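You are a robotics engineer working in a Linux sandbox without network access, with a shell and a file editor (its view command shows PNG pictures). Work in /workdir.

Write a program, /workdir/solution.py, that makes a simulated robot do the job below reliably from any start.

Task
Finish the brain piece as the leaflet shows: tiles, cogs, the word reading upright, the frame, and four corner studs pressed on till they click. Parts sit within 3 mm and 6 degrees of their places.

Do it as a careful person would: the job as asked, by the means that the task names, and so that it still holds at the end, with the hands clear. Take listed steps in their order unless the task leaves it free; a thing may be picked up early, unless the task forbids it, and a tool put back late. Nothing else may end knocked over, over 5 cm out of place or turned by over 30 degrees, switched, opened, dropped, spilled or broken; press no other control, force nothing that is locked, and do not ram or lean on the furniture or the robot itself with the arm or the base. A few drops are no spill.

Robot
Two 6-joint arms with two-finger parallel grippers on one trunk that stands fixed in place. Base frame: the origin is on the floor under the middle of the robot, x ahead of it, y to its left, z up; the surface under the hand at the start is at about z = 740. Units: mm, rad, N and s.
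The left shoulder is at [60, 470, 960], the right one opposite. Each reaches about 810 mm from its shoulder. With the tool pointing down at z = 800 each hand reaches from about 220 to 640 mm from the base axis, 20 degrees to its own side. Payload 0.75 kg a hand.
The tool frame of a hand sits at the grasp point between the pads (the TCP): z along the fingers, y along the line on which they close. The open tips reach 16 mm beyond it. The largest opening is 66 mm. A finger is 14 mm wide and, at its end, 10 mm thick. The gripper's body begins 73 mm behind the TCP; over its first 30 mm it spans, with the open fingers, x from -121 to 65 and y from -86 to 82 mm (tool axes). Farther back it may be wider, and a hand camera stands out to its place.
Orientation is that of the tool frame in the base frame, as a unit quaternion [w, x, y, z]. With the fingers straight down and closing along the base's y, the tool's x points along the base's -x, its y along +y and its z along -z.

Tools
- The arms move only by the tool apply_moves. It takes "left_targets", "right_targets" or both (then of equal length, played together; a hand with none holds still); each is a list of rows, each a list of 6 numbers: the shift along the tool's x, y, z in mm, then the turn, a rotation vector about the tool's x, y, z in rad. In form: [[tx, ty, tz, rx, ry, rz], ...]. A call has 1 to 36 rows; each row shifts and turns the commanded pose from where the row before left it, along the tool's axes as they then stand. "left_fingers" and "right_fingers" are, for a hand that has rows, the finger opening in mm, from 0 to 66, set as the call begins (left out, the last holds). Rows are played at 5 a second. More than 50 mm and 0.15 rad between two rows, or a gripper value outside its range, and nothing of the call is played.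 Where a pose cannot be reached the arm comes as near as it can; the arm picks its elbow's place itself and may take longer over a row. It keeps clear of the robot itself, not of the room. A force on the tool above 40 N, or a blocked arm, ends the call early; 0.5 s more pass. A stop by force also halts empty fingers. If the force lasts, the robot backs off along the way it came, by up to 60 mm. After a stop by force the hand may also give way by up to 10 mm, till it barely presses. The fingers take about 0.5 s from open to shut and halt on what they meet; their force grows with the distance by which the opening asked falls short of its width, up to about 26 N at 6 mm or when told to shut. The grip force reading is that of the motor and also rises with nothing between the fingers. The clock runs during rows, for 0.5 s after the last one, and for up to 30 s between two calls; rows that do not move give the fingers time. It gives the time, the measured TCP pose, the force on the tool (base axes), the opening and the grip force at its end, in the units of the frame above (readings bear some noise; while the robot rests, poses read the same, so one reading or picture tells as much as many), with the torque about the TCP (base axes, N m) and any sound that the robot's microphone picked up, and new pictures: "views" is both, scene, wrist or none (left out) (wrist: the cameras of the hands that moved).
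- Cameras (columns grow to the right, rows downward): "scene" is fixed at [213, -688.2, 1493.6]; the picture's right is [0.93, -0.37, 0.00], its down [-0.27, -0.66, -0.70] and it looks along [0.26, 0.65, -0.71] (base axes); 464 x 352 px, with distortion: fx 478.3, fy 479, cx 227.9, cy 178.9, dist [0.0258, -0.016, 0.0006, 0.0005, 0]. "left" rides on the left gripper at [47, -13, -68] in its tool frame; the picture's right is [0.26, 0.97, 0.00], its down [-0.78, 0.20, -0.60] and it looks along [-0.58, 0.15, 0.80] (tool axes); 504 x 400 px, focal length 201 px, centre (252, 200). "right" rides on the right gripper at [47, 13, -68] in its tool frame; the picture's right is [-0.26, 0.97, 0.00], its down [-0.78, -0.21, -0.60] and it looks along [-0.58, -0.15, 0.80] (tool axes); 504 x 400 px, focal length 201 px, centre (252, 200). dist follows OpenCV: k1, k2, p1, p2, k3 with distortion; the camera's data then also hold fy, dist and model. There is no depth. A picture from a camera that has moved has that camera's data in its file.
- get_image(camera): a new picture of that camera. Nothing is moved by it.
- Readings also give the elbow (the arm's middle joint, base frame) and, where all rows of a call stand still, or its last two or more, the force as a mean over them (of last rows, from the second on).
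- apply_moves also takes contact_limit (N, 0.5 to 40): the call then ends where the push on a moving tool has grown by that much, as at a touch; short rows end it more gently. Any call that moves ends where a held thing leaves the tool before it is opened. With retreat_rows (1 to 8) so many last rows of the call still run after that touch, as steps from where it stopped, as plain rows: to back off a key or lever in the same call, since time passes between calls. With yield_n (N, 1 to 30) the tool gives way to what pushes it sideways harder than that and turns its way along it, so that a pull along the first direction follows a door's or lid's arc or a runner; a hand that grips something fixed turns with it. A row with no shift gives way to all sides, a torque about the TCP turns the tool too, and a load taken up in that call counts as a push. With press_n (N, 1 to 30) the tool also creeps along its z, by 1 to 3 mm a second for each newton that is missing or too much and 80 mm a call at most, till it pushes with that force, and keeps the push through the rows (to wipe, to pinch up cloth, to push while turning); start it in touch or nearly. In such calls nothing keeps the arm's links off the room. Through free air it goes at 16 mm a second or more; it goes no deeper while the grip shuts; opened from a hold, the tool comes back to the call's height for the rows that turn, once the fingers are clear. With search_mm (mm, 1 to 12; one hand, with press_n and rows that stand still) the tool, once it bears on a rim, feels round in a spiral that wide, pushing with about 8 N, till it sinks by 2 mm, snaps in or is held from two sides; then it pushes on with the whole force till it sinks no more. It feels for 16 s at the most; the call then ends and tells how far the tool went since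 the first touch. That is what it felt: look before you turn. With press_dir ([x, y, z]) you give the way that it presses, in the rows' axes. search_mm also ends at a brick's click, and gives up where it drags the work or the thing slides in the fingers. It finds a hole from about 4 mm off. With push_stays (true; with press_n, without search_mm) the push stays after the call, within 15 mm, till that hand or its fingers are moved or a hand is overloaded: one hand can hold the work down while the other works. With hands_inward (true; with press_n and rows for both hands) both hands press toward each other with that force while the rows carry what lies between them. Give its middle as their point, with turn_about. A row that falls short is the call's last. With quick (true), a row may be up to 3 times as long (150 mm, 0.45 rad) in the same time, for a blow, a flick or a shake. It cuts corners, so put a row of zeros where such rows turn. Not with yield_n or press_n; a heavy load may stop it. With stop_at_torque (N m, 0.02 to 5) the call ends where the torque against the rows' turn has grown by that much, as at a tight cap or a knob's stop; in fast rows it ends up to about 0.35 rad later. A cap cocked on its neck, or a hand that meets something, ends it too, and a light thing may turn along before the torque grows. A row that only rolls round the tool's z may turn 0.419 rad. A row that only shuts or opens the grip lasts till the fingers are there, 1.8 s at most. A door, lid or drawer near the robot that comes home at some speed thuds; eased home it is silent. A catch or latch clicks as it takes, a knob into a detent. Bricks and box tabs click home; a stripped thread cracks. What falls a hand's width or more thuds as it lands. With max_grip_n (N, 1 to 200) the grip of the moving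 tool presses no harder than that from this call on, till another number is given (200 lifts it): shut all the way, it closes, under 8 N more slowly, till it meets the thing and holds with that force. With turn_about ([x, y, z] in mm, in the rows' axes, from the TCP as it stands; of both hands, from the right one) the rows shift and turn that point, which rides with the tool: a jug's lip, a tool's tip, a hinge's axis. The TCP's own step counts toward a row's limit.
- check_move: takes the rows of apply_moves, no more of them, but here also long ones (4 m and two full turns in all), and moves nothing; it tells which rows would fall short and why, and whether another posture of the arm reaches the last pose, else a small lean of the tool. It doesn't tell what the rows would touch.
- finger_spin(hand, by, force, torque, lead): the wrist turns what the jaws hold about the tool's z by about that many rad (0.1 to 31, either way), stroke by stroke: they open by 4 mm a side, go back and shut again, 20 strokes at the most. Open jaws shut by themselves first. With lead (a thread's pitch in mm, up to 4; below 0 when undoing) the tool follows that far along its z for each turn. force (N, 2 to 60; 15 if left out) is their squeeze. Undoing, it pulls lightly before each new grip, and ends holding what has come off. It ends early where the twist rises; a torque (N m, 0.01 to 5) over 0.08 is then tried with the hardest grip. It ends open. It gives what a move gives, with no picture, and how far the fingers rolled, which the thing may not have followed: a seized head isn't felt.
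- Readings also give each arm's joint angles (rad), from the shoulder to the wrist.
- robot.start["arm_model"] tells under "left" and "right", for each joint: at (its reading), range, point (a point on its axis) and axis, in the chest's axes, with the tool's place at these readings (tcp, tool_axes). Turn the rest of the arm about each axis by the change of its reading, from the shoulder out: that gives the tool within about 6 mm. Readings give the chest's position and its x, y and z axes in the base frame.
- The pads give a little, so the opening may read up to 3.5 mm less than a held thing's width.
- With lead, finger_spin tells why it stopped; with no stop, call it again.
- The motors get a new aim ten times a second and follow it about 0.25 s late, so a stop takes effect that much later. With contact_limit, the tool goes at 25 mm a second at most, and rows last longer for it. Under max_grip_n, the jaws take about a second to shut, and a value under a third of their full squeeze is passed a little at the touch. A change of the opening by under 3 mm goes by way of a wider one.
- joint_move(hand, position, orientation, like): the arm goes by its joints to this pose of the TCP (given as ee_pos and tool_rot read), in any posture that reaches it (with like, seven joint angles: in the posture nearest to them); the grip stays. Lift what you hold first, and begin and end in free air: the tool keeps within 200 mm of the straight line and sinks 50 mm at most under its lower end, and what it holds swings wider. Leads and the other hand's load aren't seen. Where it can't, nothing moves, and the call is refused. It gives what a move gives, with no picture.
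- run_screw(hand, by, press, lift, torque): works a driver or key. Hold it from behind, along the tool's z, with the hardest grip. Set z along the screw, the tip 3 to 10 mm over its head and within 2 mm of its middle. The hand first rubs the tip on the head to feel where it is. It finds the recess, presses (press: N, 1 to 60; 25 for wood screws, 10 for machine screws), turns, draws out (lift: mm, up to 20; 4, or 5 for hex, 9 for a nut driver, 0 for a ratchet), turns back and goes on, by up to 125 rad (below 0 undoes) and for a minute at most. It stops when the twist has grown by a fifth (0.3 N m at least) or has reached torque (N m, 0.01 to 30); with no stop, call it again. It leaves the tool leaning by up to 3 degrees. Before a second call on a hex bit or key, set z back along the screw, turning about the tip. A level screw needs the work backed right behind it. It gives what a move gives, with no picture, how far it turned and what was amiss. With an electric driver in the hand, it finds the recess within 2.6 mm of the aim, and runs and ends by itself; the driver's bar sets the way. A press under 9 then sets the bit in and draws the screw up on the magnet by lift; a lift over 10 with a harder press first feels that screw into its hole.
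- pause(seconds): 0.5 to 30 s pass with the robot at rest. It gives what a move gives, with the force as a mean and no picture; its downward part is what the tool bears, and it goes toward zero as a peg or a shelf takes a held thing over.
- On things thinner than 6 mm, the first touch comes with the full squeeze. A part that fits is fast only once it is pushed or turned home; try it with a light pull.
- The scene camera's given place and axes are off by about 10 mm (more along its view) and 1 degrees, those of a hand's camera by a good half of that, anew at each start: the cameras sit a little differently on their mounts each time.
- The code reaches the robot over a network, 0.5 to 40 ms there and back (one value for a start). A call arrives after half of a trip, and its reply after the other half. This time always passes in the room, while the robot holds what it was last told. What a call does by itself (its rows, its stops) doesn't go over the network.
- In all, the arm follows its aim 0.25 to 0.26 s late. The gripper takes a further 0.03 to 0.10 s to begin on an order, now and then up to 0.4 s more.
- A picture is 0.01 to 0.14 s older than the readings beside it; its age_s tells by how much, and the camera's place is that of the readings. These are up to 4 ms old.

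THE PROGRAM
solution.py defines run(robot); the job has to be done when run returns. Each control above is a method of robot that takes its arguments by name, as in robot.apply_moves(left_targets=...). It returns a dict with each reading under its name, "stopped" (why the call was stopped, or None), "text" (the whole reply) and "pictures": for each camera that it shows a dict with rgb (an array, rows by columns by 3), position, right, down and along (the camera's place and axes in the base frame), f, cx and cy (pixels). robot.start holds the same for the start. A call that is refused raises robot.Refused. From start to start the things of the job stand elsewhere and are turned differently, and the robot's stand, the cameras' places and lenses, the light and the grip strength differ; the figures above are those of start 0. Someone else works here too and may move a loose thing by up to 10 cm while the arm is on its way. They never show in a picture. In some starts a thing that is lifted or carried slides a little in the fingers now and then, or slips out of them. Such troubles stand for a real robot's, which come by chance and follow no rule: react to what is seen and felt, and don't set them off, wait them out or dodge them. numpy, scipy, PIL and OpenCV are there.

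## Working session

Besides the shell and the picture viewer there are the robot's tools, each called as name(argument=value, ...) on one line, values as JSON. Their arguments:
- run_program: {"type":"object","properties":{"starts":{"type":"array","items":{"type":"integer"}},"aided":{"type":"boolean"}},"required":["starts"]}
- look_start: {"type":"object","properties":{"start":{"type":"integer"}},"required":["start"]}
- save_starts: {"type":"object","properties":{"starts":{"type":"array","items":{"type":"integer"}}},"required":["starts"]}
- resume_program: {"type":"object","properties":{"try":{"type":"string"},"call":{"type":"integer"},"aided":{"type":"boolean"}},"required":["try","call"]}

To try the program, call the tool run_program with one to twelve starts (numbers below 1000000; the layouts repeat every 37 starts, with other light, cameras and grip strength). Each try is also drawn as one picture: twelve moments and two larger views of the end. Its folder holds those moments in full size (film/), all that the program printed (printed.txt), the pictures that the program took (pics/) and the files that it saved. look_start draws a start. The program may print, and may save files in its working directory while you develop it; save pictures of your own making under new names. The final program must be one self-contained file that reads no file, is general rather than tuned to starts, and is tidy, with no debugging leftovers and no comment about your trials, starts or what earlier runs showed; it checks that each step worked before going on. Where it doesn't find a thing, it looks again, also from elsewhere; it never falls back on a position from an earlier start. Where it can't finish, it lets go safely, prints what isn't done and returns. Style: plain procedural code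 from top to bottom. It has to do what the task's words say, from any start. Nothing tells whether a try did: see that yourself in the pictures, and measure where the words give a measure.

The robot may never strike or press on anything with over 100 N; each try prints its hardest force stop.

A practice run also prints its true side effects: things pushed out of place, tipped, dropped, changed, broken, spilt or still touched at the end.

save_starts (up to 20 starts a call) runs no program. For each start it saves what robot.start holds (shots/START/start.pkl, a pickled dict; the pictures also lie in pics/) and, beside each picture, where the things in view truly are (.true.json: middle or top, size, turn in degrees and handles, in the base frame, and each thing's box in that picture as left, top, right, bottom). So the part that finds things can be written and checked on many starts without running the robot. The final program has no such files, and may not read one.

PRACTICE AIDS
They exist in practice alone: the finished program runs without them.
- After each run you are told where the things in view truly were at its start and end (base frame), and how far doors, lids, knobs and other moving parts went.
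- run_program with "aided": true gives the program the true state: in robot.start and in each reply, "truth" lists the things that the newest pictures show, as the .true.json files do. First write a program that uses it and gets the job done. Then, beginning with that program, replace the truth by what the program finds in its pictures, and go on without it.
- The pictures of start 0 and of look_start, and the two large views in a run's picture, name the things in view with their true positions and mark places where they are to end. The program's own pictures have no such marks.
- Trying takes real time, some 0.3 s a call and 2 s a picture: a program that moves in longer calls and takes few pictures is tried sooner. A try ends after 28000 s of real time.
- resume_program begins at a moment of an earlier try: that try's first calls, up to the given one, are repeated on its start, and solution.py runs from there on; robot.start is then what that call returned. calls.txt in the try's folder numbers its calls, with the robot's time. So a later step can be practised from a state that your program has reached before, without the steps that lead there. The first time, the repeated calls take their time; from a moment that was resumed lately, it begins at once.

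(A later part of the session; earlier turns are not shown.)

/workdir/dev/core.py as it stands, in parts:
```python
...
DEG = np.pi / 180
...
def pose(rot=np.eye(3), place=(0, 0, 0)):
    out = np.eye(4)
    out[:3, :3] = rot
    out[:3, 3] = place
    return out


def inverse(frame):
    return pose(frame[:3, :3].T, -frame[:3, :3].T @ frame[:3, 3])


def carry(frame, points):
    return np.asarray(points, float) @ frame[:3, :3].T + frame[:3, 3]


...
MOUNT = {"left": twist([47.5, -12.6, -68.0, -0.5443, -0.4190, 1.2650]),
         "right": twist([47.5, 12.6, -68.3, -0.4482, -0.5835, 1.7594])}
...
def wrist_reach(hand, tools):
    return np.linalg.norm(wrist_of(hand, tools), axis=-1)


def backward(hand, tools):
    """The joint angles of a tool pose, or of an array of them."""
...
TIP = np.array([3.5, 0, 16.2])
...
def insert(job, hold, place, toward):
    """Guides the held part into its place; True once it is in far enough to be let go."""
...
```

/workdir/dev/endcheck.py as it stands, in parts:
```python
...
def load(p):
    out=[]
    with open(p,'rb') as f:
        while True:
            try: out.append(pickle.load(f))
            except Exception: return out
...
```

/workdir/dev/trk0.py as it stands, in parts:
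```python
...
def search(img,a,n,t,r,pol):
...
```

run_program(starts=[1024,1025,1026,1027,1028,1029,1030,1031,1032,1033,1034,1035])

```text
start 1024: the program ran to its end; ended at 955 s after 373 calls; force stops 0; side effects: none; picture: runs/039_start1024/film.png
truly, at the start (base frame, mm): mounted brain panel middle [452.0, -50.0, 764.0], turned -90.0 degrees; teal flower tile middle [300.0, 12.0, 748.0], turned -85.0 degrees; red flower tile middle [434.0, -218.0, 754.0], turned -7.0 degrees; large cog middle [435.0, 91.0, 750.0], turned -92.0 degrees; small cog middle [735.0, -311.0, 744.0], turned -90.0 degrees; word block middle [418.0, -321.0, 753.0], turned 22.0 degrees; teal frame bar middle [521.0, 186.0, 755.0], turned -3.0 degrees; red frame bar middle [529.0, -376.0, 755.0], turned -100.0 degrees; teal frame bar middle [563.0, 262.0, 755.0], turned -3.0 degrees; red frame bar middle [615.0, -295.0, 755.0], turned -90.0 degrees; corner stud middle [614.0, 397.0, 748.0], turned -123.0 degrees; corner stud middle [631.0, 75.0, 754.0], turned 17.0 degrees; corner stud middle [631.0, -168.0, 754.0], turned 72.0 degrees; corner stud middle [593.0, -150.0, 754.0], turned -101.0 degrees; gray project board middle [492.0, -50.0, 743.0], turned -90.0 degrees; brain piece leaflet middle [762.0, -50.0, 873.0], turned -90.0 degrees
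truly, at the end (base frame, mm): mounted brain panel middle [452.0, -49.0, 764.0], turned -90.0 degrees; teal flower tile middle [495.0, -87.0, 761.0], turned 179.0 degrees; red flower tile middle [428.0, -90.0, 761.0], turned 90.0 degrees; large cog middle [435.0, 91.0, 750.0], turned -92.0 degrees; small cog middle [856.0, -281.0, 744.0], turned -155.0 degrees; word block middle [418.0, -321.0, 753.0], turned 22.0 degrees; teal frame bar middle [521.0, 186.0, 755.0], turned -3.0 degrees; red frame bar middle [529.0, -376.0, 755.0], turned -100.0 degrees; teal frame bar middle [563.0, 262.0, 755.0], turned -3.0 degrees; red frame bar middle [615.0, -295.0, 755.0], turned -90.0 degrees; corner stud middle [614.0, 397.0, 748.0], turned -123.0 degrees; corner stud middle [631.0, 75.0, 754.0], turned 17.0 degrees; corner stud middle [631.0, -168.0, 754.0], turned 73.0 degrees; corner stud middle [593.0, -150.0, 754.0], turned -100.0 degrees; gray project board middle [492.0, -50.0, 743.0], turned -90.0 degrees
Not done: small cog
Not done: large cog
Not done: word
Not done: teal bar
Not done: teal bar
Not done: red bar
Not done: red bar
Not done: stud
Not done: stud
Not done: stud
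Not done: stud

start 1025: the program ran to its end; ended at 865 s after 566 calls; force stops 0; side effects: none; picture: runs/039_start1025/film.png
truly, at the start (base frame, mm): mounted brain panel middle [452.0, -50.0, 764.0], turned -90.0 degrees; teal flower tile middle [295.0, -157.0, 748.0], turned -148.0 degrees; red flower tile middle [469.0, -373.0, 754.0], turned 33.0 degrees; large cog middle [507.0, 163.0, 750.0], turned -11.0 degrees; small cog middle [352.0, -282.0, 750.0], turned -21.0 degrees; word block middle [602.0, -77.0, 753.0], turned -62.0 degrees; teal frame bar middle [472.0, 245.0, 755.0], turned 0.0 degrees; red frame bar middle [557.0, -295.0, 755.0], turned -90.0 degrees; teal frame bar middle [461.0, 393.0, 749.0], turned 20.0 degrees; red frame bar middle [696.0, -330.0, 753.0], turned 24.0 degrees; corner stud middle [304.0, 60.0, 748.0], turned 10.0 degrees; corner stud middle [319.0, 3.0, 748.0], turned -55.0 degrees; corner stud middle [517.0, -347.0, 754.0], turned -155.0 degrees; corner stud middle [521.0, -296.0, 754.0], turned -88.0 degrees; gray project board middle [492.0, -50.0, 743.0], turned -90.0 degrees
truly, at the end (base frame, mm): mounted brain panel middle [454.0, -50.0, 764.0], turned -90.0 degrees; teal flower tile middle [497.0, -87.0, 761.0], turned -180.0 degrees; red flower tile middle [430.0, -91.0, 761.0], turned 90.0 degrees; large cog middle [406.0, -4.0, 765.0], turned -12.0 degrees; small cog middle [449.0, 5.0, 765.0], turned 28.0 degrees; word block middle [396.0, -73.0, 758.0], turned -90.0 degrees; teal frame bar middle [453.0, 38.0, 765.0], turned -179.0 degrees; red frame bar middle [365.0, -51.0, 765.0], turned -90.0 degrees; teal frame bar middle [454.0, -138.0, 765.0], turned -179.0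 degrees; red frame bar middle [542.0, -49.0, 765.0], turned 90.0 degrees; corner stud middle [541.0, 38.0, 782.0], turned -65.0 degrees; corner stud middle [365.0, 37.0, 782.0], turned -100.0 degrees; corner stud middle [542.0, -138.0, 782.0], turned -124.0 degrees; corner stud middle [366.0, -139.0, 782.0], turned -58.0 degrees; gray project board middle [492.0, -50.0, 743.0], turned -90.0 degrees

start 1026: the program ran to its end; ended at 866 s after 594 calls; force stops 0; side effects: none; picture: runs/039_start1026/film.png
truly, at the start (base frame, mm): mounted brain panel middle [452.0, -100.0, 764.0], turned -90.0 degrees; teal flower tile middle [618.0, 35.0, 754.0], turned -85.0 degrees; red flower tile middle [560.0, -399.0, 754.0], turned 62.0 degrees; large cog middle [538.0, 121.0, 750.0], turned 158.0 degrees; small cog middle [501.0, -387.0, 750.0], turned 145.0 degrees; word block middle [497.0, -228.0, 753.0], turned -9.0 degrees; teal frame bar middle [304.0, 155.0, 749.0], turned 93.0 degrees; red frame bar middle [472.0, -324.0, 755.0], turned -179.0 degrees; teal frame bar middle [576.0, 243.0, 755.0], turned 43.0 degrees; red frame bar middle [615.0, -345.0, 755.0], turned -90.0 degrees; corner stud middle [357.0, 84.0, 754.0], turned 56.0 degrees; corner stud middle [433.0, 70.0, 754.0], turned -92.0 degrees; corner stud middle [303.0, -41.0, 748.0], turned -102.0 degrees; corner stud middle [439.0, -256.0, 754.0], turned -10.0 degrees; gray project board middle [492.0, -100.0, 743.0], turned -90.0 degrees; brain piece leaflet middle [762.0, -100.0, 873.0], turned -90.0 degrees
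truly, at the end (base frame, mm): mounted brain panel middle [457.0, -103.0, 764.0], turned -90.0 degrees; teal flower tile middle [500.0, -140.0, 761.0], turned 0.0 degrees; red flower tile middle [434.0, -143.0, 761.0], turned 90.0 degrees; large cog middle [411.0, -56.0, 765.0], turned 167.0 degrees; small cog middle [453.0, -47.0, 765.0], turned -169.0 degrees; word block middle [400.0, -124.0, 758.0], turned -90.0 degrees; teal frame bar middle [457.0, -14.0, 765.0], turned 0.0 degrees; red frame bar middle [369.0, -102.0, 765.0], turned -90.0 degrees; teal frame bar middle [457.0, -190.0, 765.0], turned 180.0 degrees; red frame bar middle [545.0, -102.0, 765.0], turned -90.0 degrees; corner stud middle [545.0, -191.0, 782.0], turned 25.0 degrees; corner stud middle [546.0, -15.0, 782.0], turned -106.0 degrees; corner stud middle [370.0, -14.0, 782.0], turned -118.0 degrees; corner stud middle [369.0, -190.0, 782.0], turned 7.0 degrees; gray project board middle [492.0, -100.0, 743.0], turned -90.0 degrees; brain piece leaflet middle [762.0, -100.0, 873.0], turned -90.0 degrees

start 1027: the program ran to its end; ended at 1007 s after 642 calls; force stops 0; side effects: none; picture: runs/039_start1027/film.png
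truly, at the start (base frame, mm): mounted brain panel middle [452.0, 50.0, 764.0], turned -90.0 degrees; teal flower tile middle [637.0, 303.0, 754.0], turned -46.0 degrees; red flower tile middle [303.0, 46.0, 748.0], turned 158.0 degrees; large cog middle [615.0, 223.0, 750.0], turned 176.0 degrees; small cog middle [358.0, -168.0, 750.0], turned -175.0 degrees; word block middle [593.0, 118.0, 753.0], turned 80.0 degrees; teal frame bar middle [455.0, 260.0, 755.0], turned 169.0 degrees; red frame bar middle [398.0, -243.0, 755.0], turned -176.0 degrees; teal frame bar middle [404.0, 490.0, 749.0], turned -4.0 degrees; red frame bar middle [615.0, -195.0, 755.0], turned -90.0 degrees; corner stud middle [474.0, 386.0, 754.0], turned 4.0 degrees; corner stud middle [301.0, 215.0, 748.0], turned 80.0 degrees; corner stud middle [573.0, -166.0, 754.0], turned 156.0 degrees; corner stud middle [541.0, -112.0, 754.0], turned 97.0 degrees; gray project board middle [492.0, 50.0, 743.0], turned -90.0 degrees
truly, at the end (base frame, mm): mounted brain panel middle [460.0, 51.0, 764.0], turned -90.0 degrees; teal flower tile middle [502.0, 13.0, 761.0], turned -91.0 degrees; red flower tile middle [436.0, 10.0, 761.0], turned 90.0 degrees; large cog middle [413.0, 97.0, 765.0], turned 141.0 degrees; small cog middle [456.0, 106.0, 765.0], turned 70.0 degrees; word block middle [402.0, 29.0, 758.0], turned -90.0 degrees; teal frame bar middle [460.0, 139.0, 765.0], turned 0.0 degrees; red frame bar middle [372.0, 50.0, 765.0], turned -90.0 degrees; teal frame bar middle [459.0, -38.0, 765.0], turned 180.0 degrees; red frame bar middle [547.0, 50.0, 765.0], turned -90.0 degrees; corner stud middle [547.0, -38.0, 782.0], turned 105.0 degrees; corner stud middle [372.0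, 139.0, 782.0], turned 143.0 degrees; corner stud middle [371.0, -37.0, 782.0], turned 170.0 degrees; corner stud middle [548.0, 138.0, 782.0], turned 160.0 degrees; gray project board middle [492.0, 50.0, 743.0], turned -90.0 degrees

start 1028: the program ran to its end; ended at 943 s after 610 calls; force stops 0; side effects: none; picture: runs/039_start1028/film.png
truly, at the start (base frame, mm): mounted brain panel middle [391.0, 0.0, 764.0], turned 94.0 degrees; teal flower tile middle [621.0, 345.0, 754.0], turned -116.0 degrees; red flower tile middle [313.0, -221.0, 748.0], turned -59.0 degrees; large cog middle [575.0, 277.0, 750.0], turned -139.0 degrees; small cog middle [493.0, -137.0, 750.0], turned -169.0 degrees; word block middle [607.0, 124.0, 753.0], turned 7.0 degrees; teal frame bar middle [472.0, 345.0, 755.0], turned 0.0 degrees; red frame bar middle [455.0, -284.0, 755.0], turned -28.0 degrees; teal frame bar middle [455.0, 444.0, 755.0], turned -151.0 degrees; red frame bar middle [619.0, -293.0, 755.0], turned 85.0 degrees; corner stud middle [325.0, 187.0, 751.0], turned -128.0 degrees; corner stud middle [477.0, 268.0, 754.0], turned 85.0 degrees; corner stud middle [580.0, 28.0, 754.0], turned 14.0 degrees; corner stud middle [352.0, -177.0, 754.0], turned -123.0 degrees; gray project board middle [492.0, 50.0, 743.0], turned -90.0 degrees
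truly, at the end (base frame, mm): mounted brain panel middle [395.0, -1.0, 764.0], turned 94.0 degrees; teal flower tile middle [350.0, 34.0, 761.0], turned -177.0 degrees; red flower tile middle [415.0, 41.0, 761.0], turned 3.0 degrees; large cog middle [444.0, -45.0, 765.0], turned -138.0 degrees; small cog middle [402.0, -55.0, 765.0], turned -146.0 degrees; word block middle [451.0, 25.0, 758.0], turned 93.0 degrees; teal frame bar middle [400.0, -89.0, 765.0], turned -176.0 degrees; red frame bar middle [482.0, 5.0, 765.0], turned 94.0 degrees; teal frame bar middle [389.0, 88.0, 765.0], turned -176.0 degrees; red frame bar middle [307.0, -6.0, 765.0], turned 93.0 degrees; corner stud middle [301.0, 82.0, 782.0], turned 156.0 degrees; corner stud middle [477.0, 93.0, 782.0], turned 74.0 degrees; corner stud middle [488.0, -83.0, 782.0], turned 4.0 degrees; corner stud middle [312.0, -94.0, 782.0], turned -117.0 degrees; gray project board middle [492.0, 50.0, 743.0], turned -90.0 degrees

start 1029: the program ran to its end; ended at 1001 s after 690 calls; force stops 0; side effects: none; picture: runs/039_start1029/film.png
truly, at the start (base frame, mm): mounted brain panel middle [360.0, -69.0, 764.0], turned -4.0 degrees; teal flower tile middle [347.0, 110.0, 754.0], turned -13.0 degrees; red flower tile middle [576.0, -141.0, 754.0], turned -136.0 degrees; large cog middle [502.0, 258.0, 750.0], turned 155.0 degrees; small cog middle [381.0, -395.0, 750.0], turned 174.0 degrees; word block middle [519.0, -6.0, 753.0], turned 74.0 degrees; teal frame bar middle [506.0, 168.0, 755.0], turned -1.0 degrees; red frame bar middle [526.0, -446.0, 755.0], turned 145.0 degrees; teal frame bar middle [359.0, 300.0, 754.0], turned 162.0 degrees; red frame bar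 middle [620.0, -355.0, 753.0], turned -180.0 degrees; corner stud middle [249.0, 140.0, 748.0], turned 29.0 degrees; corner stud middle [562.0, 38.0, 754.0], turned -20.0 degrees; corner stud middle [565.0, -76.0, 754.0], turned 177.0 degrees; corner stud middle [356.0, -323.0, 754.0], turned -106.0 degrees; gray project board middle [428.0, -99.0, 743.0], turned -92.0 degrees
truly, at the end (base frame, mm): mounted brain panel middle [357.0, -68.0, 764.0], turned -4.0 degrees; teal flower tile middle [398.0, -28.0, 761.0], turned -94.0 degrees; red flower tile middle [396.0, -94.0, 761.0], turned -94.0 degrees; large cog middle [308.0, -112.0, 765.0], turned 126.0 degrees; small cog middle [302.0, -68.0, 765.0], turned -123.0 degrees; word block middle [375.0, -126.0, 758.0], turned -4.0 degrees; teal frame bar middle [269.0, -62.0, 765.0], turned -94.0 degrees; red frame bar middle [363.0, 20.0, 765.0], turned 176.0 degrees; teal frame bar middle [446.0, -73.0, 765.0], turned -94.0 degrees; red frame bar middle [351.0, -156.0, 765.0], turned 176.0 degrees; corner stud middle [275.0, 26.0, 782.0], turned 15.0 degrees; corner stud middle [451.0, 14.0, 782.0], turned -25.0 degrees; corner stud middle [440.0, -161.0, 782.0], turned 173.0 degrees; corner stud middle [264.0, -150.0, 782.0], turned -65.0 degrees; gray project board middle [428.0, -98.0, 743.0], turned -92.0 degrees

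start 1030: the program ran to its end; ended at 1926 s after 1333 calls; force stops 0; side effects: none; picture: runs/039_start1030/film.png
truly, at the start (base frame, mm): mounted brain panel middle [391.0, -138.0, 764.0], turned -1.0 degrees; teal flower tile middle [516.0, 293.0, 748.0], turned 110.0 degrees; red flower tile middle [340.0, -323.0, 754.0], turned 154.0 degrees; large cog middle [398.0, 313.0, 744.0], turned 85.0 degrees; small cog middle [386.0, -332.0, 750.0], turned 53.0 degrees; word block middle [434.0, 31.0, 753.0], turned -144.0 degrees; teal frame bar middle [472.0, 145.0, 755.0], turned 0.0 degrees; red frame bar middle [478.0, -491.0, 755.0], turned -43.0 degrees; teal frame bar middle [472.0, 200.0, 755.0], turned 0.0 degrees; red frame bar middle [615.0, -395.0, 755.0], turned -90.0 degrees; corner stud middle [302.0, 36.0, 748.0], turned 142.0 degrees; corner stud middle [301.0, 141.0, 748.0], turned -80.0 degrees; corner stud middle [552.0, -121.0, 754.0], turned 29.0 degrees; corner stud middle [574.0, -243.0, 754.0], turned -178.0 degrees; gray project board middle [492.0, -150.0, 743.0], turned -90.0 degrees; brain piece leaflet middle [766.0, -156.0, 873.0], turned -90.0 degrees
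truly, at the end (base frame, mm): mounted brain panel middle [395.0, -129.0, 764.0], turned -3.0 degrees; teal flower tile middle [435.0, -89.0, 761.0], turned -93.0 degrees; red flower tile middle [434.0, -154.0, 761.0], turned 87.0 degrees; large cog middle [346.0, -175.0, 765.0], turned 177.0 degrees; small cog middle [340.0, -131.0, 765.0], turned 76.0 degrees; word block middle [415.0, -189.0, 758.0], turned -2.0 degrees; teal frame bar middle [307.0, -126.0, 765.0], turned -93.0 degrees; red frame bar middle [400.0, -41.0, 765.0], turned -3.0 degrees; teal frame bar middle [484.0, -133.0, 765.0], turned -93.0 degrees; red frame bar middle [391.0, -218.0, 765.0], turned 177.0 degrees; corner stud middle [303.0, -213.0, 782.0], turned 170.0 degrees; corner stud middle [311.0, -37.0, 782.0], turned -67.0 degrees; corner stud middle [487.0, -45.0, 782.0], turned 42.0 degrees; corner stud middle [479.0, -221.0, 782.0], turned 178.0 degrees; gray project board middle [492.0, -150.0, 743.0], turned -90.0 degrees; brain piece leaflet middle [766.0, -156.0, 873.0], turned -90.0 degrees

start 1031: the program ran to its end; ended at 896 s after 639 calls; force stops 0; side effects: none; picture: runs/039_start1031/film.png
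truly, at the start (base frame, mm): mounted brain panel middle [452.0, -50.0, 764.0], turned -90.0 degrees; teal flower tile middle [369.0, 156.0, 754.0], turned 21.0 degrees; red flower tile middle [568.0, -209.0, 754.0], turned 154.0 degrees; large cog middle [474.0, 211.0, 750.0], turned -174.0 degrees; small cog middle [294.0, -128.0, 744.0], turned 44.0 degrees; word block middle [651.0, 200.0, 753.0], turned 24.0 degrees; teal frame bar middle [345.0, 281.0, 755.0], turned 64.0 degrees; red frame bar middle [529.0, -354.0, 755.0], turned 115.0 degrees; teal frame bar middle [549.0, 335.0, 755.0], turned 166.0 degrees; red frame bar middle [609.0, -355.0, 755.0], turned 91.0 degrees; corner stud middle [634.0, 61.0, 754.0], turned -153.0 degrees; corner stud middle [558.0, 140.0, 754.0], turned 80.0 degrees; corner stud middle [436.0, -287.0, 754.0], turned 163.0 degrees; corner stud middle [318.0, -212.0, 748.0], turned -23.0 degrees; gray project board middle [492.0, -50.0, 743.0], turned -90.0 degrees; brain piece leaflet middle [767.0, -52.0, 873.0], turned -91.0 degrees
truly, at the end (base frame, mm): mounted brain panel middle [461.0, -43.0, 764.0], turned -89.0 degrees; teal flower tile middle [505.0, -80.0, 761.0], turned 1.0 degrees; red flower tile middle [439.0, -84.0, 761.0], turned -179.0 degrees; large cog middle [413.0, 2.0, 765.0], turned -165.0 degrees; small cog middle [456.0, 11.0, 765.0], turned 31.0 degrees; word block middle [404.0, -66.0, 758.0], turned -89.0 degrees; teal frame bar middle [459.0, 45.0, 765.0], turned 1.0 degrees; red frame bar middle [373.0, -45.0, 765.0], turned -89.0 degrees; teal frame bar middle [463.0, -132.0, 765.0], turned 1.0 degrees; red frame bar middle [550.0, -41.0, 765.0], turned 91.0 degrees; corner stud middle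 [547.0, 47.0, 782.0], turned -165.0 degrees; corner stud middle [371.0, 43.0, 782.0], turned 53.0 degrees; corner stud middle [551.0, -129.0, 782.0], turned 165.0 degrees; corner stud middle [375.0, -133.0, 782.0], turned 18.0 degrees; gray project board middle [492.0, -50.0, 743.0], turned -90.0 degrees; brain piece leaflet middle [767.0, -52.0, 873.0], turned -91.0 degrees

start 1032: the program ran to its end; ended at 873 s after 569 calls; force stops 0; side effects: none; picture: runs/039_start1032/film.png
truly, at the start (base frame, mm): mounted brain panel middle [402.0, 0.0, 764.0], turned -90.0 degrees; teal flower tile middle [470.0, 173.0, 754.0], turned -92.0 degrees; red flower tile middle [531.0, 111.0, 754.0], turned 100.0 degrees; large cog middle [482.0, 422.0, 744.0], turned -163.0 degrees; small cog middle [361.0, -224.0, 750.0], turned 68.0 degrees; word block middle [580.0, -184.0, 753.0], turned 97.0 degrees; teal frame bar middle [545.0, 280.0, 755.0], turned -169.0 degrees; red frame bar middle [507.0, -245.0, 755.0], turned -90.0 degrees; teal frame bar middle [422.0, 350.0, 755.0], turned 0.0 degrees; red frame bar middle [610.0, -315.0, 754.0], turned -130.0 degrees; corner stud middle [267.0, 205.0, 748.0], turned -129.0 degrees; corner stud middle [541.0, -92.0, 754.0], turned -31.0 degrees; corner stud middle [332.0, -305.0, 754.0], turned 172.0 degrees; corner stud middle [440.0, -250.0, 754.0], turned -70.0 degrees; gray project board middle [442.0, 0.0, 743.0], turned -90.0 degrees
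truly, at the end (base frame, mm): mounted brain panel middle [407.0, 0.0, 764.0], turned -90.0 degrees; teal flower tile middle [450.0, -38.0, 761.0], turned 179.0 degrees; red flower tile middle [384.0, -41.0, 761.0], turned 90.0 degrees; large cog middle [361.0, 47.0, 765.0], turned -142.0 degrees; small cog middle [404.0, 55.0, 765.0], turned 70.0 degrees; word block middle [350.0, -22.0, 758.0], turned -90.0 degrees; teal frame bar middle [407.0, 87.0, 765.0], turned -1.0 degrees; red frame bar middle [319.0, 0.0, 765.0], turned -90.0 degrees; teal frame bar middle [407.0, -89.0, 765.0], turned 180.0 degrees; red frame bar middle [495.0, -2.0, 765.0], turned -90.0 degrees; corner stud middle [320.0, 88.0, 782.0], turned -174.0 degrees; corner stud middle [496.0, 87.0, 782.0], turned 28.0 degrees; corner stud middle [494.0, -89.0, 782.0], turned -172.0 degrees; corner stud middle [318.0, -88.0, 782.0], turned -57.0 degrees; gray project board middle [442.0, 0.0, 743.0], turned -90.0 degrees

start 1033: the program ran to its end; ended at 916 s after 617 calls; force stops 0; side effects: none; picture: runs/039_start1033/film.png
truly, at the start (base frame, mm): mounted brain panel middle [452.0, -50.0, 764.0], turned -90.0 degrees; teal flower tile middle [572.0, 257.0, 754.0], turned -153.0 degrees; red flower tile middle [443.0, -210.0, 754.0], turned 110.0 degrees; large cog middle [369.0, 228.0, 750.0], turned -152.0 degrees; small cog middle [488.0, -261.0, 750.0], turned -103.0 degrees; word block middle [577.0, 94.0, 753.0], turned -176.0 degrees; teal frame bar middle [522.0, 395.0, 749.0], turned -171.0 degrees; red frame bar middle [554.0, -285.0, 755.0], turned -99.0 degrees; teal frame bar middle [472.0, 300.0, 755.0], turned 0.0 degrees; red frame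 bar middle [615.0, -295.0, 755.0], turned -90.0 degrees; corner stud middle [417.0, 154.0, 754.0], turned 175.0 degrees; corner stud middle [313.0, 67.0, 748.0], turned 87.0 degrees; corner stud middle [295.0, -301.0, 748.0], turned 58.0 degrees; corner stud middle [612.0, -154.0, 754.0], turned -99.0 degrees; gray project board middle [492.0, -50.0, 743.0], turned -90.0 degrees; brain piece leaflet middle [762.0, -50.0, 873.0], turned -90.0 degrees
truly, at the end (base frame, mm): mounted brain panel middle [456.0, -51.0, 764.0], turned -90.0 degrees; teal flower tile middle [499.0, -88.0, 761.0], turned 90.0 degrees; red flower tile middle [433.0, -91.0, 761.0], turned -179.0 degrees; large cog middle [409.0, -4.0, 765.0], turned -140.0 degrees; small cog middle [452.0, 4.0, 765.0], turned -91.0 degrees; word block middle [398.0, -73.0, 758.0], turned -89.0 degrees; teal frame bar middle [457.0, -139.0, 765.0], turned 0.0 degrees; red frame bar middle [368.0, -51.0, 765.0], turned -90.0 degrees; teal frame bar middle [455.0, 38.0, 765.0], turned -180.0 degrees; red frame bar middle [544.0, -50.0, 765.0], turned -89.0 degrees; corner stud middle [544.0, 38.0, 782.0], turned 176.0 degrees; corner stud middle [368.0, 37.0, 782.0], turned 59.0 degrees; corner stud middle [369.0, -139.0, 782.0], turned 134.0 degrees; corner stud middle [545.0, -138.0, 782.0], turned -98.0 degrees; gray project board middle [492.0, -50.0, 743.0], turned -90.0 degrees; brain piece leaflet middle [762.0, -50.0, 873.0], turned -90.0 degrees

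start 1034: the program ran to its end; ended at 961 s after 596 calls; force stops 0; side effects: none; picture: runs/039_start1034/film.png
truly, at the start (base frame, mm): mounted brain panel middle [444.0, -133.0, 764.0], turned 175.0 degrees; teal flower tile middle [379.0, 232.0, 754.0], turned -118.0 degrees; red flower tile middle [370.0, -406.0, 754.0], turned 95.0 degrees; large cog middle [452.0, 297.0, 749.0], turned 85.0 degrees; small cog middle [607.0, 5.0, 750.0], turned -155.0 degrees; word block middle [446.0, -290.0, 753.0], turned 161.0 degrees; teal frame bar middle [540.0, 176.0, 755.0], turned 16.0 degrees; red frame bar middle [537.0, -421.0, 755.0], turned 108.0 degrees; teal frame bar middle [302.0, 4.0, 749.0], turned -92.0 degrees; red frame bar middle [615.0, -345.0, 755.0], turned -90.0 degrees; corner stud middle [407.0, 168.0, 754.0], turned -173.0 degrees; corner stud middle [344.0, 118.0, 754.0], turned 22.0 degrees; corner stud middle [602.0, -222.0, 754.0], turned -1.0 degrees; corner stud middle [421.0, -429.0, 754.0], turned -42.0 degrees; gray project board middle [492.0, -100.0, 743.0], turned -90.0 degrees
truly, at the end (base frame, mm): mounted brain panel middle [446.0, -137.0, 764.0], turned 176.0 degrees; teal flower tile middle [406.0, -177.0, 761.0], turned -4.0 degrees; red flower tile middle [407.0, -111.0, 761.0], turned 176.0 degrees; large cog middle [496.0, -94.0, 765.0], turned -55.0 degrees; small cog middle [501.0, -137.0, 765.0], turned -64.0 degrees; word block middle [429.0, -77.0, 758.0], turned 176.0 degrees; teal frame bar middle [358.0, -130.0, 765.0], turned -94.0 degrees; red frame bar middle [440.0, -225.0, 765.0], turned 176.0 degrees; teal frame bar middle [534.0, -143.0, 765.0], turned -94.0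 degrees; red frame bar middle [452.0, -49.0, 765.0], turned 176.0 degrees; corner stud middle [352.0, -218.0, 782.0], turned 30.0 degrees; corner stud middle [364.0, -43.0, 782.0], turned 4.0 degrees; corner stud middle [540.0, -55.0, 782.0], turned 12.0 degrees; corner stud middle [528.0, -231.0, 782.0], turned -17.0 degrees; gray project board middle [492.0, -100.0, 743.0], turned -90.0 degrees

start 1035: the program ran to its end; ended at 804 s after 552 calls; force stops 0; side effects: none; picture: runs/039_start1035/film.png
truly, at the start (base frame, mm): mounted brain panel middle [402.0, 0.0, 764.0], turned -90.0 degrees; teal flower tile middle [535.0, 177.0, 754.0], turned 162.0 degrees; red flower tile middle [396.0, -288.0, 754.0], turned 178.0 degrees; large cog middle [287.0, 173.0, 750.0], turned -108.0 degrees; small cog middle [417.0, 131.0, 750.0], turned -100.0 degrees; word block middle [548.0, 63.0, 753.0], turned -74.0 degrees; teal frame bar middle [602.0, 260.0, 755.0], turned -170.0 degrees; red frame bar middle [507.0, -245.0, 755.0], turned -90.0 degrees; teal frame bar middle [357.0, 404.0, 754.0], turned 132.0 degrees; red frame bar middle [549.0, -258.0, 755.0], turned -87.0 degrees; corner stud middle [316.0, -142.0, 754.0], turned -137.0 degrees; corner stud middle [475.0, 244.0, 754.0], turned -100.0 degrees; corner stud middle [672.0, -253.0, 748.0], turned -39.0 degrees; corner stud middle [363.0, -178.0, 754.0], turned -77.0 degrees; gray project board middle [442.0, 0.0, 743.0], turned -90.0 degrees; brain piece leaflet middle [712.0, 0.0, 873.0], turned -90.0 degrees
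truly, at the end (base frame, mm): mounted brain panel middle [406.0, 4.0, 764.0], turned -89.0 degrees; teal flower tile middle [450.0, -33.0, 761.0], turned 91.0 degrees; red flower tile middle [383.0, -37.0, 761.0], turned -89.0 degrees; large cog middle [358.0, 49.0, 765.0], turned -89.0 degrees; small cog middle [402.0, 58.0, 765.0], turned -89.0 degrees; word block middle [349.0, -19.0, 758.0], turned -89.0 degrees; teal frame bar middle [404.0, 92.0, 765.0], turned 1.0 degrees; red frame bar middle [318.0, 2.0, 765.0], turned -89.0 degrees; teal frame bar middle [408.0, -85.0, 765.0], turned 1.0 degrees; red frame bar middle [495.0, 6.0, 765.0], turned -89.0 degrees; corner stud middle [493.0, 94.0, 782.0], turned -107.0 degrees; corner stud middle [317.0, 90.0, 782.0], turned -128.0 degrees; corner stud middle [496.0, -82.0, 782.0], turned -112.0 degrees; corner stud middle [320.0, -86.0, 782.0], turned -53.0 degrees; gray project board middle [442.0, 0.0, 743.0], turned -90.0 degrees; brain piece leaflet middle [712.0, 0.0, 873.0], turned -90.0 degrees
```

```bash
cd /workdir; cp solution.py dev/final_v1.py; cat > dev/end039.txt <<'E'
1025;454 -50 764 -90;497 -87 761 -180;430 -91 761 90;406 -4 765 -12;449 5 765 28;396 -73 758 -90;453 38 765 -179;365 -51 765 -90;454 -138 765 -179;542 -49 765 90;541 38 782 -65;365 37 782 -100;542 -138 782 -124;366 -139 782 -58
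1026;457 -103 764 -90;500 -140 761 0;434 -143 761 90;411 -56 765 167;453 -47 765 -169;400 -124 758 -90;457 -14 765 0;369 -102 765 -90;457 -190 765 180;545 -102 765 -90;545 -191 782 25;546 -15 782 -106;370 -14 782 -118;369 -190 782 7
1027;460 51 764 -90;502 13 761 -91;436 10 761 90;413 97 765 141;456 106 765 70;402 29 758 -90;460 139 765 0;372 50 765 -90;459 -38 765 180;547 50 765 -90;547 -38 782 105;372 139 782 143;371 -37 782 170;548 138 782 160
1028;395 -1 764 94;350 34 761 -177;415 41 761 3;444 -45 765 -138;402 -55 765 -146;451 25 758 93;400 -89 765 -176;482 5 765 94;389 88 765 -176;307 -6 765 93;301 82 782 156;477 93 782 74;488 -83 782 4;312 -94 782 -117
1029;357 -68 764 -4;398 -28 761 -94;396 -94 761 -94;308 -112 765 126;302 -68 765 -123;375 -126 758 -4;269 -62 765 -94;363 20 765 176;446 -73 765 -94;351 -156 765 176;275 26 782 15;451 14 782 -25;440 -161 782 173;264 -150 782 -65
1030;395 -129 764 -3;435 -89 761 -93;434 -154 761 87;346 -175 765 177;340 -131 765 76;415 -189 758 -2;307 -126 765 -93;400 -41 765 -3;484 -133 765 -93;391 -218 765 177;303 -213 782 170;311 -37 782 -67;487 -45 782 42;479 -221 782 178
1031;461 -43 764 -89;505 -80 761 1;439 -84 761 -179;413 2 765 -165;456 11 765 31;404 -66 758 -89;459 45 765 1;373 -45 765 -89;463 -132 765 1;550 -41 765 91;547 47 782 -165;371 43 782 53;551 -129 782 165;375 -133 782 18
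1032;407 0 764 -90;450 -38 761 179;384 -41 761 90;361 47 765 -142;404 55 765 70;350 -22 758 -90;407 87 765 -1;319 0 765 -90;407 -89 765 180;495 -2 765 -90;320 88 782 -174;496 87 782 28;494 -89 782 -172;318 -88 782 -57
1033;456 -51 764 -90;499 -88 761 90;433 -91 761 -179;409 -4 765 -140;452 4 765 -91;398 -73 758 -89;457 -139 765 0;368 -51 765 -90;455 38 765 -180;544 -50 765 -89;544 38 782 176;368 37 782 59;369 -139 782 134;545 -138 782 -98
1034;446 -137 764 176;406 -177 761 -4;407 -111 761 176;496 -94 765 -55;501 -137 765 -64;429 -77 758 176;358 -130 765 -94;440 -225 765 176;534 -143 765 -94;452 -49 765 176;352 -218 782 30;364 -43 782 4;540 -55 782 12;528 -231 782 -17
1035;406 4 764 -89;450 -33 761 91;383 -37 761 -89;358 49 765 -89;402 58 765 -89;349 -19 758 -89;404 92 765 1;318 2 765 -89;408 -85 765 1;495 6 765 -89;493 94 782 -107;317 90 782 -128;496 -82 782 -112;320 -86 782 -53
E
python3 dev/judge.py dev/end039.txt
cat > dev/picl.py <<'E'
import sys, glob, json, numpy as np
for f in sorted(glob.glob('runs/%s/pics/*.json'%sys.argv[1]),key=lambda f:int(f.split('/')[-1].split('_')[0])):
    n=int(f.split('/')[-1].split('_')[0])
    if int(sys.argv[2])<=n<=int(sys.argv[3]):
        c=json.load(open(f)); print(f.split('/')[-1][:-5].replace('_left','L').replace('_right','R'),*np.round(c['position']).astype(int),end=' | ')
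E
python3 dev/picl.py 039_start1024 100 260
```

```text
1025 parts 13 worst xy 1.4 mm, z 0 mm, turn 2.0 deg OK
1026 parts 13 worst xy 1.4 mm, z 0 mm, turn 1.0 deg OK
1027 parts 13 worst xy 1.4 mm, z 0 mm, turn 1.0 deg OK
1028 parts 13 worst xy 1.6 mm, z 0 mm, turn 1.0 deg OK
1029 parts 13 worst xy 1.7 mm, z 0 mm, turn 1.4 deg OK
1030 parts 13 worst xy 1.6 mm, z 0 mm, turn 1.0 deg OK
1031 parts 13 worst xy 1.3 mm, z 0 mm, turn 1.1 deg OK
1032 parts 13 worst xy 2.0 mm, z 0 mm, turn 1.0 deg OK
1033 parts 13 worst xy 1.4 mm, z 0 mm, turn 1.4 deg OK
1034 parts 13 worst xy 1.1 mm, z 0 mm, turn 0.4 deg OK
1035 parts 13 worst xy 1.3 mm, z 0 mm, turn 0.0 deg OK
106R 443 -75 847 | 109R 418 -79 905 | 111R 480 -146 911 | 112R 617 -279 870 | 113R 638 -366 868 | 114R 650 -342 833 | 116R 652 -342 807 | 129R 609 -314 860 | 130R 654 -392 860 | 134L 262 305 1023 | 135L 286 182 1019 | 136L 384 76 996 | 137L 339 65 955 | 139L 394 60 985 | 140L 457 248 1009 | 141L 418 364 1009 | 143R 261 -304 1022 | 145R 285 -180 1016 | 146R 379 -74 992 | 147R 337 -61 958 | 148R 392 -57 986 | 149R 455 -245 1008 | 151R 419 -363 1010 | 153L 442 364 909 | 154L 438 275 909 | 158L 254 303 1019 | 159L 263 177 1015 | 160L 343 81 992 | 161L 327 54 955 | 162L 379 40 987 | 164L 432 235 1001 | 165L 418 356 1003 | 167R 254 -302 1016 | 168R 262 -174 1013 | 169R 339 -77 989 | 171R 325 -50 952 | 172R 379 -38 982 | 173R 432 -231 1002 | 174R 419 -353 1003 | 176R 535 -266 904 | 178R 536 -355 898 | 181L 241 341 1014 | 182L 264 217 1008 | 183L 358 112 986 | 185L 317 99 947 | 186L 370 92 977 | 187L 434 281 998 | 188L 398 397 998 | 190R 241 -340 1012 | 191R 262 -217 1007 | 193R 355 -111 984 | 194R 315 -97 946 | 195R 369 -91 975 | 196R 432 -279 999 | 197R 398 -395 997 | 199R 433 -387 911 | 201R 487 -460 910 | 204L 257 285 1010 |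 205L 269 159 1008 | 206L 351 60 984 | 207L 329 37 945 | 209L 382 25 979 | 210L 438 216 994 | 211L 418 336 994 | 213R 256 -284 1008 | 214R 268 -157 1003 | 215R 348 -58 980 | 216R 327 -35 936 | 218R 382 -22 977 | 219R 438 -214 989 | 220R 419 -335 994 | 222L 399 120 910 | 223L 330 62 910 | 227L 268 329 1009 | 228L 287 204 1006 | 229L 379 103 983 | 230L 342 85 943 | 231L 398 78 971 | 232L 458 268 992 | 233L 427 385 993 | 235R 267 -327 1008 | 237R 285 -205 1005 | 238R 375 -101 980 | 239R 340 -83 940 | 240R 394 -74 971 | 241R 454 -265 992 | 242R 427 -384 993 | 244L 493 367 913 | 245L 467 282 912 | 249L 274 320 1014 | 250L 287 196 1011 | 251L 376 97 988 | 252L 344 76 945 | 253L 400 66 983 | 254L 459 256 994 | 255L 433 374 997 | 258R 274 -319 1013 | 259R 288 -194 1009 | 260R 371 -94 987 | 
```

```bash
cd /workdir; cat > dev/sheet.py <<'E'
import sys, glob, numpy as np, cv2
run=sys.argv[1]; sc=float(sys.argv[2]); cols=int(sys.argv[3]); T=[]
for n in sys.argv[4:]:
    f=[f for f in glob.glob('runs/%s/pics/*.png'%run) if int(f.split('/')[-1].split('_')[0])==int(n)][0]
    im=cv2.resize(cv2.imread(f),None,fx=sc,fy=sc,interpolation=cv2.INTER_AREA); cv2.putText(im,f.split('/')[-1][:-4],(3,14),0,0.5,(0,255,255),1); T.append(im)
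while len(T)%cols: T.append(T[0]*0)
cv2.imwrite('dev/a.png',np.vstack([np.hstack(T[i:i+cols]) for i in range(0,len(T),cols)]))
E
python3 dev/sheet.py 039_start1024 0.85 3 112 113 114 116 129 130; awk '$1>=80 && $1<=125 {printf "%s:%s ", $1,$2}' runs/039_start1024/calls.txt; ls runs/039_start1024/film
```

```text
80:158.8 81:159.6 82:160.4 83:161.1 84:162.1 85:163.9 86:165.8 87:169.3 88:171.3 89:174.6 90:176.6 91:179.6 92:181.2 93:182.0 94:182.7 95:183.5 96:184.2 97:185.0 98:185.7 99:186.6 100:187.3 101:188.5 102:190.0 103:192.0 104:195.5 105:197.4 106:205.9 107:206.7 108:208.9 109:211.8 110:214.6 111:218.2 112:220.4 113:223.1 114:226.3 115:228.7 116:230.8 117:233.8 118:236.5 119:240.1 120:242.3 121:245.0 122:248.2 123:250.6 124:255.4 125:257.4 00_0s.png
01_39s.png
02_64s.png
03_110s.png
04_160s.png
05_231s.png
06_294s.png
07_417s.png
08_583s.png
09_761s.png
10_846s.png
11_955s.png
```

View /workdir/dev/a.png

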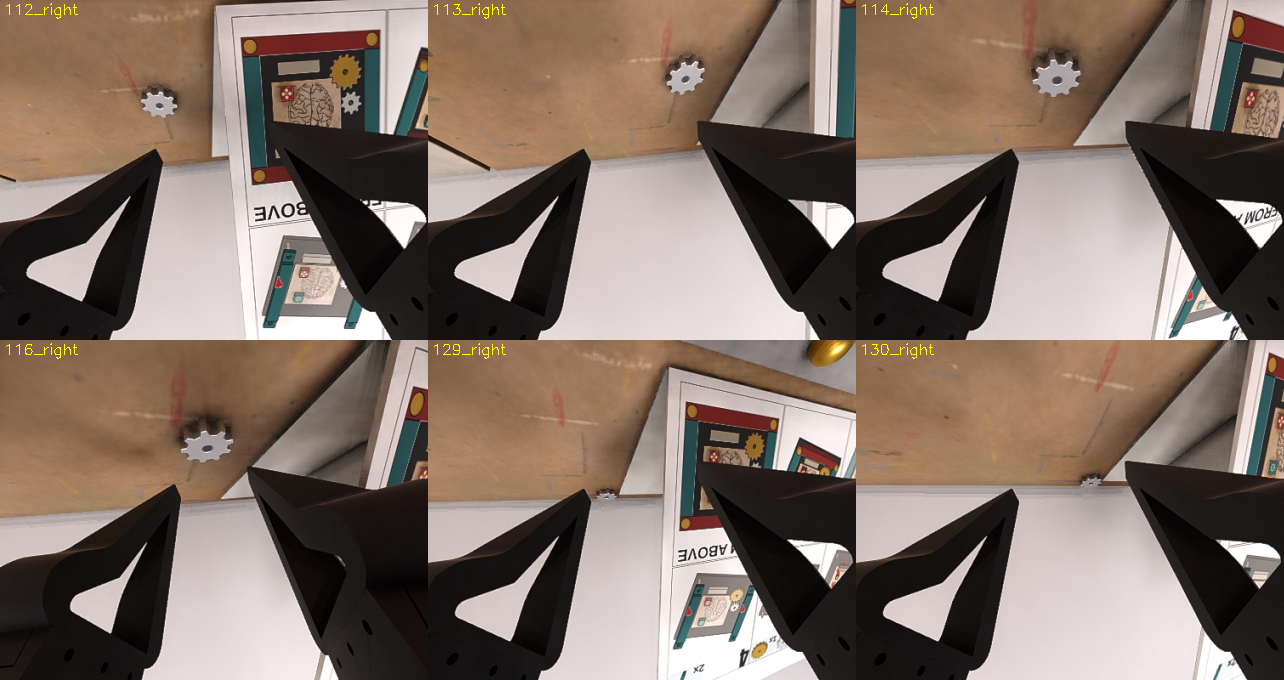

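```bash
cd /workdir; python3 - <<'E'
import json, numpy as np, sys, glob, re
sys.path.insert(0,'dev')
from core import *
c=json.load(open('runs/039_start1024/pics/116_right.json'))
cam=pose(Rotation.from_matrix(np.array([c['right'],c['down'],c['along']]).T).as_matrix(),c['position'])
tool=cam@inverse(MOUNT['right']); print('lean',np.degrees(np.arccos(-tool[2,2])),'tip',carry(tool,TIP),'reach',wrist_reach('right',tool),backward('right',tool)/DEG)
for f in sorted(glob.glob('runs/0[23]*/notes.txt')):
    L=open(f).read().split('\n')
    for i,l in enumerate(L):
        if 'inspect' in l and 'cog' in l and ' plan ' in L[i+1]:
            m=re.search(r'lean (-?\d+) (-?\d+) reach (\d+)',L[i+1])
            if not m or int(m[1])<30: continue
            seg=[]
            for k in L[i+2:i+40]:
                if 'inspect' in k or 'STEP' in k: break
                seg.append(k)
                if ' held ' in k: break
            lo=[k for k in seg if 'lower' in k]; cl=[k for k in seg if 'closed' in k]; h=[k for k in seg if ' held ' in k]
            print(f[5:-10],l.split('inspect')[1].split()[0],'lean',m[1],'reach',m[3],'|',re.sub(' +',' ',lo[-1].split('lower')[1].split(']')[0]) if lo else '','|',cl[0].split('closed')[1] if cl else '','|',h[0].split('[')[-1] if h else 'NOT HELD')
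E
```

```text
lean 40.48019558585427 tip [ 736.61221494 -312.861167    770.8521374 ] reach 562.6833950909297 [  9.67138915  59.44026864 -35.12638381  23.94954759  28.64922488
 -34.46944046]
020_start49 small lean 30 reach 569 |  -1.0 push 0.9 [1.88 0.79 |  w 29.9 of 32.0 [-0.7  -0.59 -0.4 ] 30.9 | -0.64 -0.12 -0.83]
020_start65 small lean 35 reach 504 |  -0.3 push 0.1 [ 1.01 -0.24 |  w 28.9 of 32.0 [ 0.69 -0.44 -0.67] 32.5 | -0.87 -0.18 -0.48]
026_start51 small lean 37 reach 572 |  3.5 push -2.7 [-1.22 -1.9  |  w 29.3 of 32.0 [-2.35  0.33  2.17] 28.8 | -0.12  0.05  1.08]
026_start57 small lean 30 reach 574 |  0.2 push -0.7 [0.24 0.18 |  w 29.2 of 32.0 [-0.08  0.59  0.38] 28.2 | -0.85  0.09 -0.53]
026_start58 small lean 35 reach 536 |  -0.7 push -0.1 [0.74 0.85 |  w 29.1 of 32.0 [0.72 0.14 0.06] 33.2 | -2.1  -0.11 -2.49]
027_start85 small lean 35 reach 571 |  -1.6 push 0.0 [ 0.58 -0.6  |  w 29.8 of 32.0 [-2.56 -0.94 -1.87] 31.4 | -0.14 -0.04 -0.3 ]
027_start96 small lean 35 reach 571 |  -1.4 push -0.1 [0.27 0.28 |  w 29.6 of 32.0 [-0.62  0.4  -0.76] 22.9 |  0.42 -0.1  -0.56]
027_start98 small lean 45 reach 561 |  -1.1 push 0.6 [ 0.97 -0.08 |  w 29.4 of 32.0 [-0.6   0.64 -1.11] 25.9 | -0.97 -0.11 -0.4 ]
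028_start113 small lean 35 reach 498 |  0.5 push 0.3 [-0.28 -0.23 |  w 29.1 of 32.0 [-0.32 -0.12  0.41] 32.9 |  0.18 -0.11 -0.21]
028_start118 large lean 45 reach 527 |  -0.1 push -0.0 [-0.18 -0.49 |  w 45.8 of 48.0 [ 1.48  0.68 -0.89] 29.7 | -0.02  0.22 -0.28]
028_start123 small lean 31 reach 567 |  0.1 push -0.9 [-0.9 -0.57 |  w 29.8 of 32.0 [2.83 0.38 0.81] 28.7 | -1.26 -0.02 -0.78]
029_start125 small lean 39 reach 580 |  -1.1 push 0.6 [1.3 0.16 |  w 28.9 of 32.0 [-1.22 -0.02 -0.85] 33.7 |  0.11  0.18 -0.12]
029_start131 small lean 30 reach 576 |  -0.7 push -1.2 [-0.33 0.84 |  w 29.7 of 32.0 [-1.63 -1.47 -1.78] 32.6 | -1.11  0.07 -0.93]
029_start132 small lean 35 reach 537 |  -0.0 push 0.3 [0.18 1.34 |  w 29.6 of 32.0 [-0.16  1.36 -0.31] 25.6 | -2.12 -0.39 -0.47]
029_start133 small lean 35 reach 570 |  -0.4 push 0.1 [ 1.12 -0.47 |  w 29.3 of 32.0 [-0.66 -0.75 -0.  ] 30.4 | -0.39 -0.04 -0.05]
030_start135 small lean 45 reach 561 |  0.3 push -0.0 [-0.14 0.  |  w 29.0 of 32.0 [ 0.14 -0.41  0.4 ] 33.0 | -0.37  0.   -0.29]
030_start136 small lean 40 reach 579 |  0.5 push -0.0 [-0.04 0.33 |  w 28.7 of 32.0 [1.82 1.16 1.09] 33.2 | -0.79  0.09  0.04]
030_start139 small lean 35 reach 503 |  0.3 push -1.6 [ 0.4 -0.91 |  w 29.2 of 32.0 [ 0.12  0.2  -0.27] 32.8 | -0.61 -0.08 -0.58]
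030_start142 large lean 45 reach 499 |  0.3 push -0.1 [-0.01 -0.26 |  w 44.5 of 48.0 [-0.3   0.5   1.21] 30.9 | -1.26 -0.05  0.27]
031_start146 small lean 50 reach 568 |  0.1 push 1.0 [-0.36 0.12 |  w 28.8 of 32.0 [ 0.55  0.76 -0.14] 32.7 | -0.95 -0.03 -2.51]
031_start150 small lean 35 reach 498 |  0.1 push -0.0 [ 0.05 -0.81 |  w 29.1 of 32.0 [-0.61  0.47 -0.06] 28.4 | -0.49 -0.17 -0.41]
031_start155 large lean 45 reach 527 |  -2.6 push -0.1 [ 0.94 -0.83 |  w 46.0 of 48.0 [-1.16 -1.67 -1.97] 23.4 | -0.02  0.11 -0.08]
036_start159 small lean 35 reach 571 |  -0.6 push -0.7 [0.47 0.89 |  w 29.8 of 32.0 [-0.54 -0.14 -1.09] 29.3 | -0.05 -0.    0.11]
036_start160 small lean 31 reach 567 |  0.5 push 0.7 [ 0.85 -0.1  |  w 29.5 of 32.0 [-2.28  0.44 -0.18] 20.5 | -0.25 -0.   -0.24]
036_start162 small lean 37 reach 573 |  4.4 push -1.4 [-0.55 -1.74 |  w 41.7 of 32.0 [-3.66  1.35  3.95] 0.0 | NOT HELD
036_start162 small lean 37 reach 571 |  1.6 push 2.1 [-2.26 -0.31 |  w 29.6 of 32.0 [-3.12  1.44  0.08] 23.1 | 0.11 0.34 0.3 ]
```

```bash
cd /workdir; ls dev; cat dev/wrap.py | head -70; sed -n 1,22p src/35_parts.py; grep -n "closed w" src/75_hand.py
```

```text
G.pkl
__pycache__
a.png
an1.py
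an2.py
an3.py
an4.py
b.png
b1.py
b2.py
ba.py
base.py
before_wrap.py
blur.py
blur2.py
blur3.py
blur4.py
body.pkl
build.sh
c.png
c1.py
c1.txt
c2.py
c2.txt
c3.py
c4.py
c5.py
cog3.py
cog4.py
cogdrift.py
cogdrift2.py
cogtrace.py
core.py
cover.py
d1.py
d2.py
d3.py
e1.py
e2.py
e3.py
e4.py
e5.py
end037.txt
end038.txt
end039.txt
endcheck.py
ends.py
final.py
final_v1.py
fing.py
fing2.py
flip.py
flip2.py
fz.py
ho.py
ho2.py
hv.py
j10.py
j11.py
j12.py
j13.py
j14.py
j15.py
j16.py
j2.py
j3.py
j4.py
j5.py
j6.py
j7.py
j8.py
j9.py
jl.py
judge.py
k1.py
k2.py
k3.py
k4.py
k4a.txt
k4b.txt
k5.py
k6.py
k6.txt
k7.py
kin.py
lay0.png
lay1.png
lean.py
lf.py
lg.py
lines.pkl
lint.py
m_scene0.png
m_scene1.png
m_scene2.png
mem.txt
mont.py
only.py
oor.py
p1.py
p1a.txt
p1b.txt
p2.py
p3.py
panelfit.py
picl.py
plot.py
plotlay.py
r1.py
r2.py
rail.py
rect0.py
res.py
resume.py
resume_tpl.py
rolltest.py
seat.py
sheet.py
show.py
sn.py
src_v1
src_v2
src_v3
src_v4
src_v5
src_v6
src_v7
src_v8
src_v9
st1.py
st2.py
stops.py
sub.py
sum.sh
t1.py
t2.py
t3.py
t30.py
t40.py
t41.py
t42.py
t43.py
t44.py
t45.py
t46.py
th.py
tm.py
tm2.py
tr.py
trk0.py
truth0.pkl
truth_tab.py
truth_tab.txt
v_left.png
v_right.png
v_scene.png
wl.py
wm.py
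wr.py
wr2.py
wrap.py
wrapit.py
x1.py
x2.py
x3.py
x4.py
x5.py
x6.py
x7.py
x8.py
zoom.py
zstat.py


# ======== dev wrapper
import pickle, time, os
ONLY = range(13)
CALLS = [0, 0.0, time.time()]
class Logged:
    def __init__(s, robot):
        s.r = robot; s.start = robot.start; s.Refused = robot.Refused; s.f = open('log.pkl', 'wb')
    def __getattr__(s, name):
        def call(**a):
            r = getattr(s.r, name)(**a); CALLS[0] += 1; CALLS[1] = r.get('time', CALLS[1])
            pickle.dump((name, a, {k: v for k, v in r.items() if k != 'pictures'}), s.f); s.f.flush()
            return r
        return call
np.set_printoptions(suppress=True, linewidth=200, precision=2)
def note(*a):
    with open('notes.txt', 'a') as f: print('%d|%.0f|%.0f' % (CALLS[0], CALLS[1], time.time() - CALLS[2]), *a, file=f)
def snap(job, tag, view, items, others=()):
    name = lambda m: m.get('name', 'panel')
    with open('snaps.pkl', 'ab') as f:
        pickle.dump(dict(call=CALLS[0], tag=tag, view={k: v for k, v in view.items() if k != 'rgb'}, items=[(p, name(m)) for p, m in items], others=[(p, name(m)) for p, m in others],
                         errors={h: job[h]['errors'] for h in HANDS}, balance=job[view['hand']]['balance'], softness=job[view['hand']]['softness'], panel=job['panel']), f)
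def checkpoint(job, number):
    pickle.dump({k: v for k, v in job.items() if k not in ('robot', 'reply')}, open('job%d.pkl' % number, 'wb'))
def keep(name, obj):
    pickle.dump(obj, open(name, 'wb'))
# How the leaflet shows each cog turned: the angle of one of its teeth.
TOOTH_AT = {"small cog": 11 * DEG, "large cog": 7 * DEG}
# The steps in their order: the kind of part and its place on the panel.
STEPS = ([(name, level(*POCKETS[name], POCKET_Z, 0)) for name in ("red tile", "teal tile")]
         + [(name, level(*AXLES[name], COLLAR_Z, TOOTH_AT[name])) for name in ("small cog", "large cog")]
         + [("word", level(*SLOT, SLOT_Z, 0))]
         + [("teal bar", level(u, 0, 0, np.pi / 2)) for u in (-POST_AT, POST_AT)]
         + [("red bar", level(0, v, 0, 0)) for v in (-POST_AT, POST_AT)]
         + [("stud", level(*corner, 18, 0)) for corner in CORNERS])


def block_shape(size, tint):
    corners = box_corners((-size[0] / 2, -size[1] / 2, 0), (size[0] / 2, size[1] / 2, size[2]))
    return shape(body_edges(corners, tint, 1.5), [corners])


def cog_shape(teeth, root, tip):
    tooth = np.array([[np.sqrt(root ** 2 - 2.2 ** 2), -2.2, 9], [tip, -1.25, 9], [tip, 1.25, 9],
                      [np.sqrt(root ** 2 - 2.2 ** 2), 2.2, 9]])
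    rim = np.vstack([tooth @ rot_z(angle).T for angle in np.arange(teeth) * 2 * np.pi / teeth])
    samples = outline(rim, ANY) + outline(ring((0, 0), 3.45, 9, 14), DARK)
    return shape(samples, [turned((0, 0), [(tip, 0), (tip, 9)], 16)])
180:    note("  closed w %.1f of %.1f" % (job[hand]["width"], plan["width"]), carry(inverse(tool_now(job, hand)) @ tool, TIP) - TIP, job["reply"][hand + "_grasp_force"])  #DBG
```

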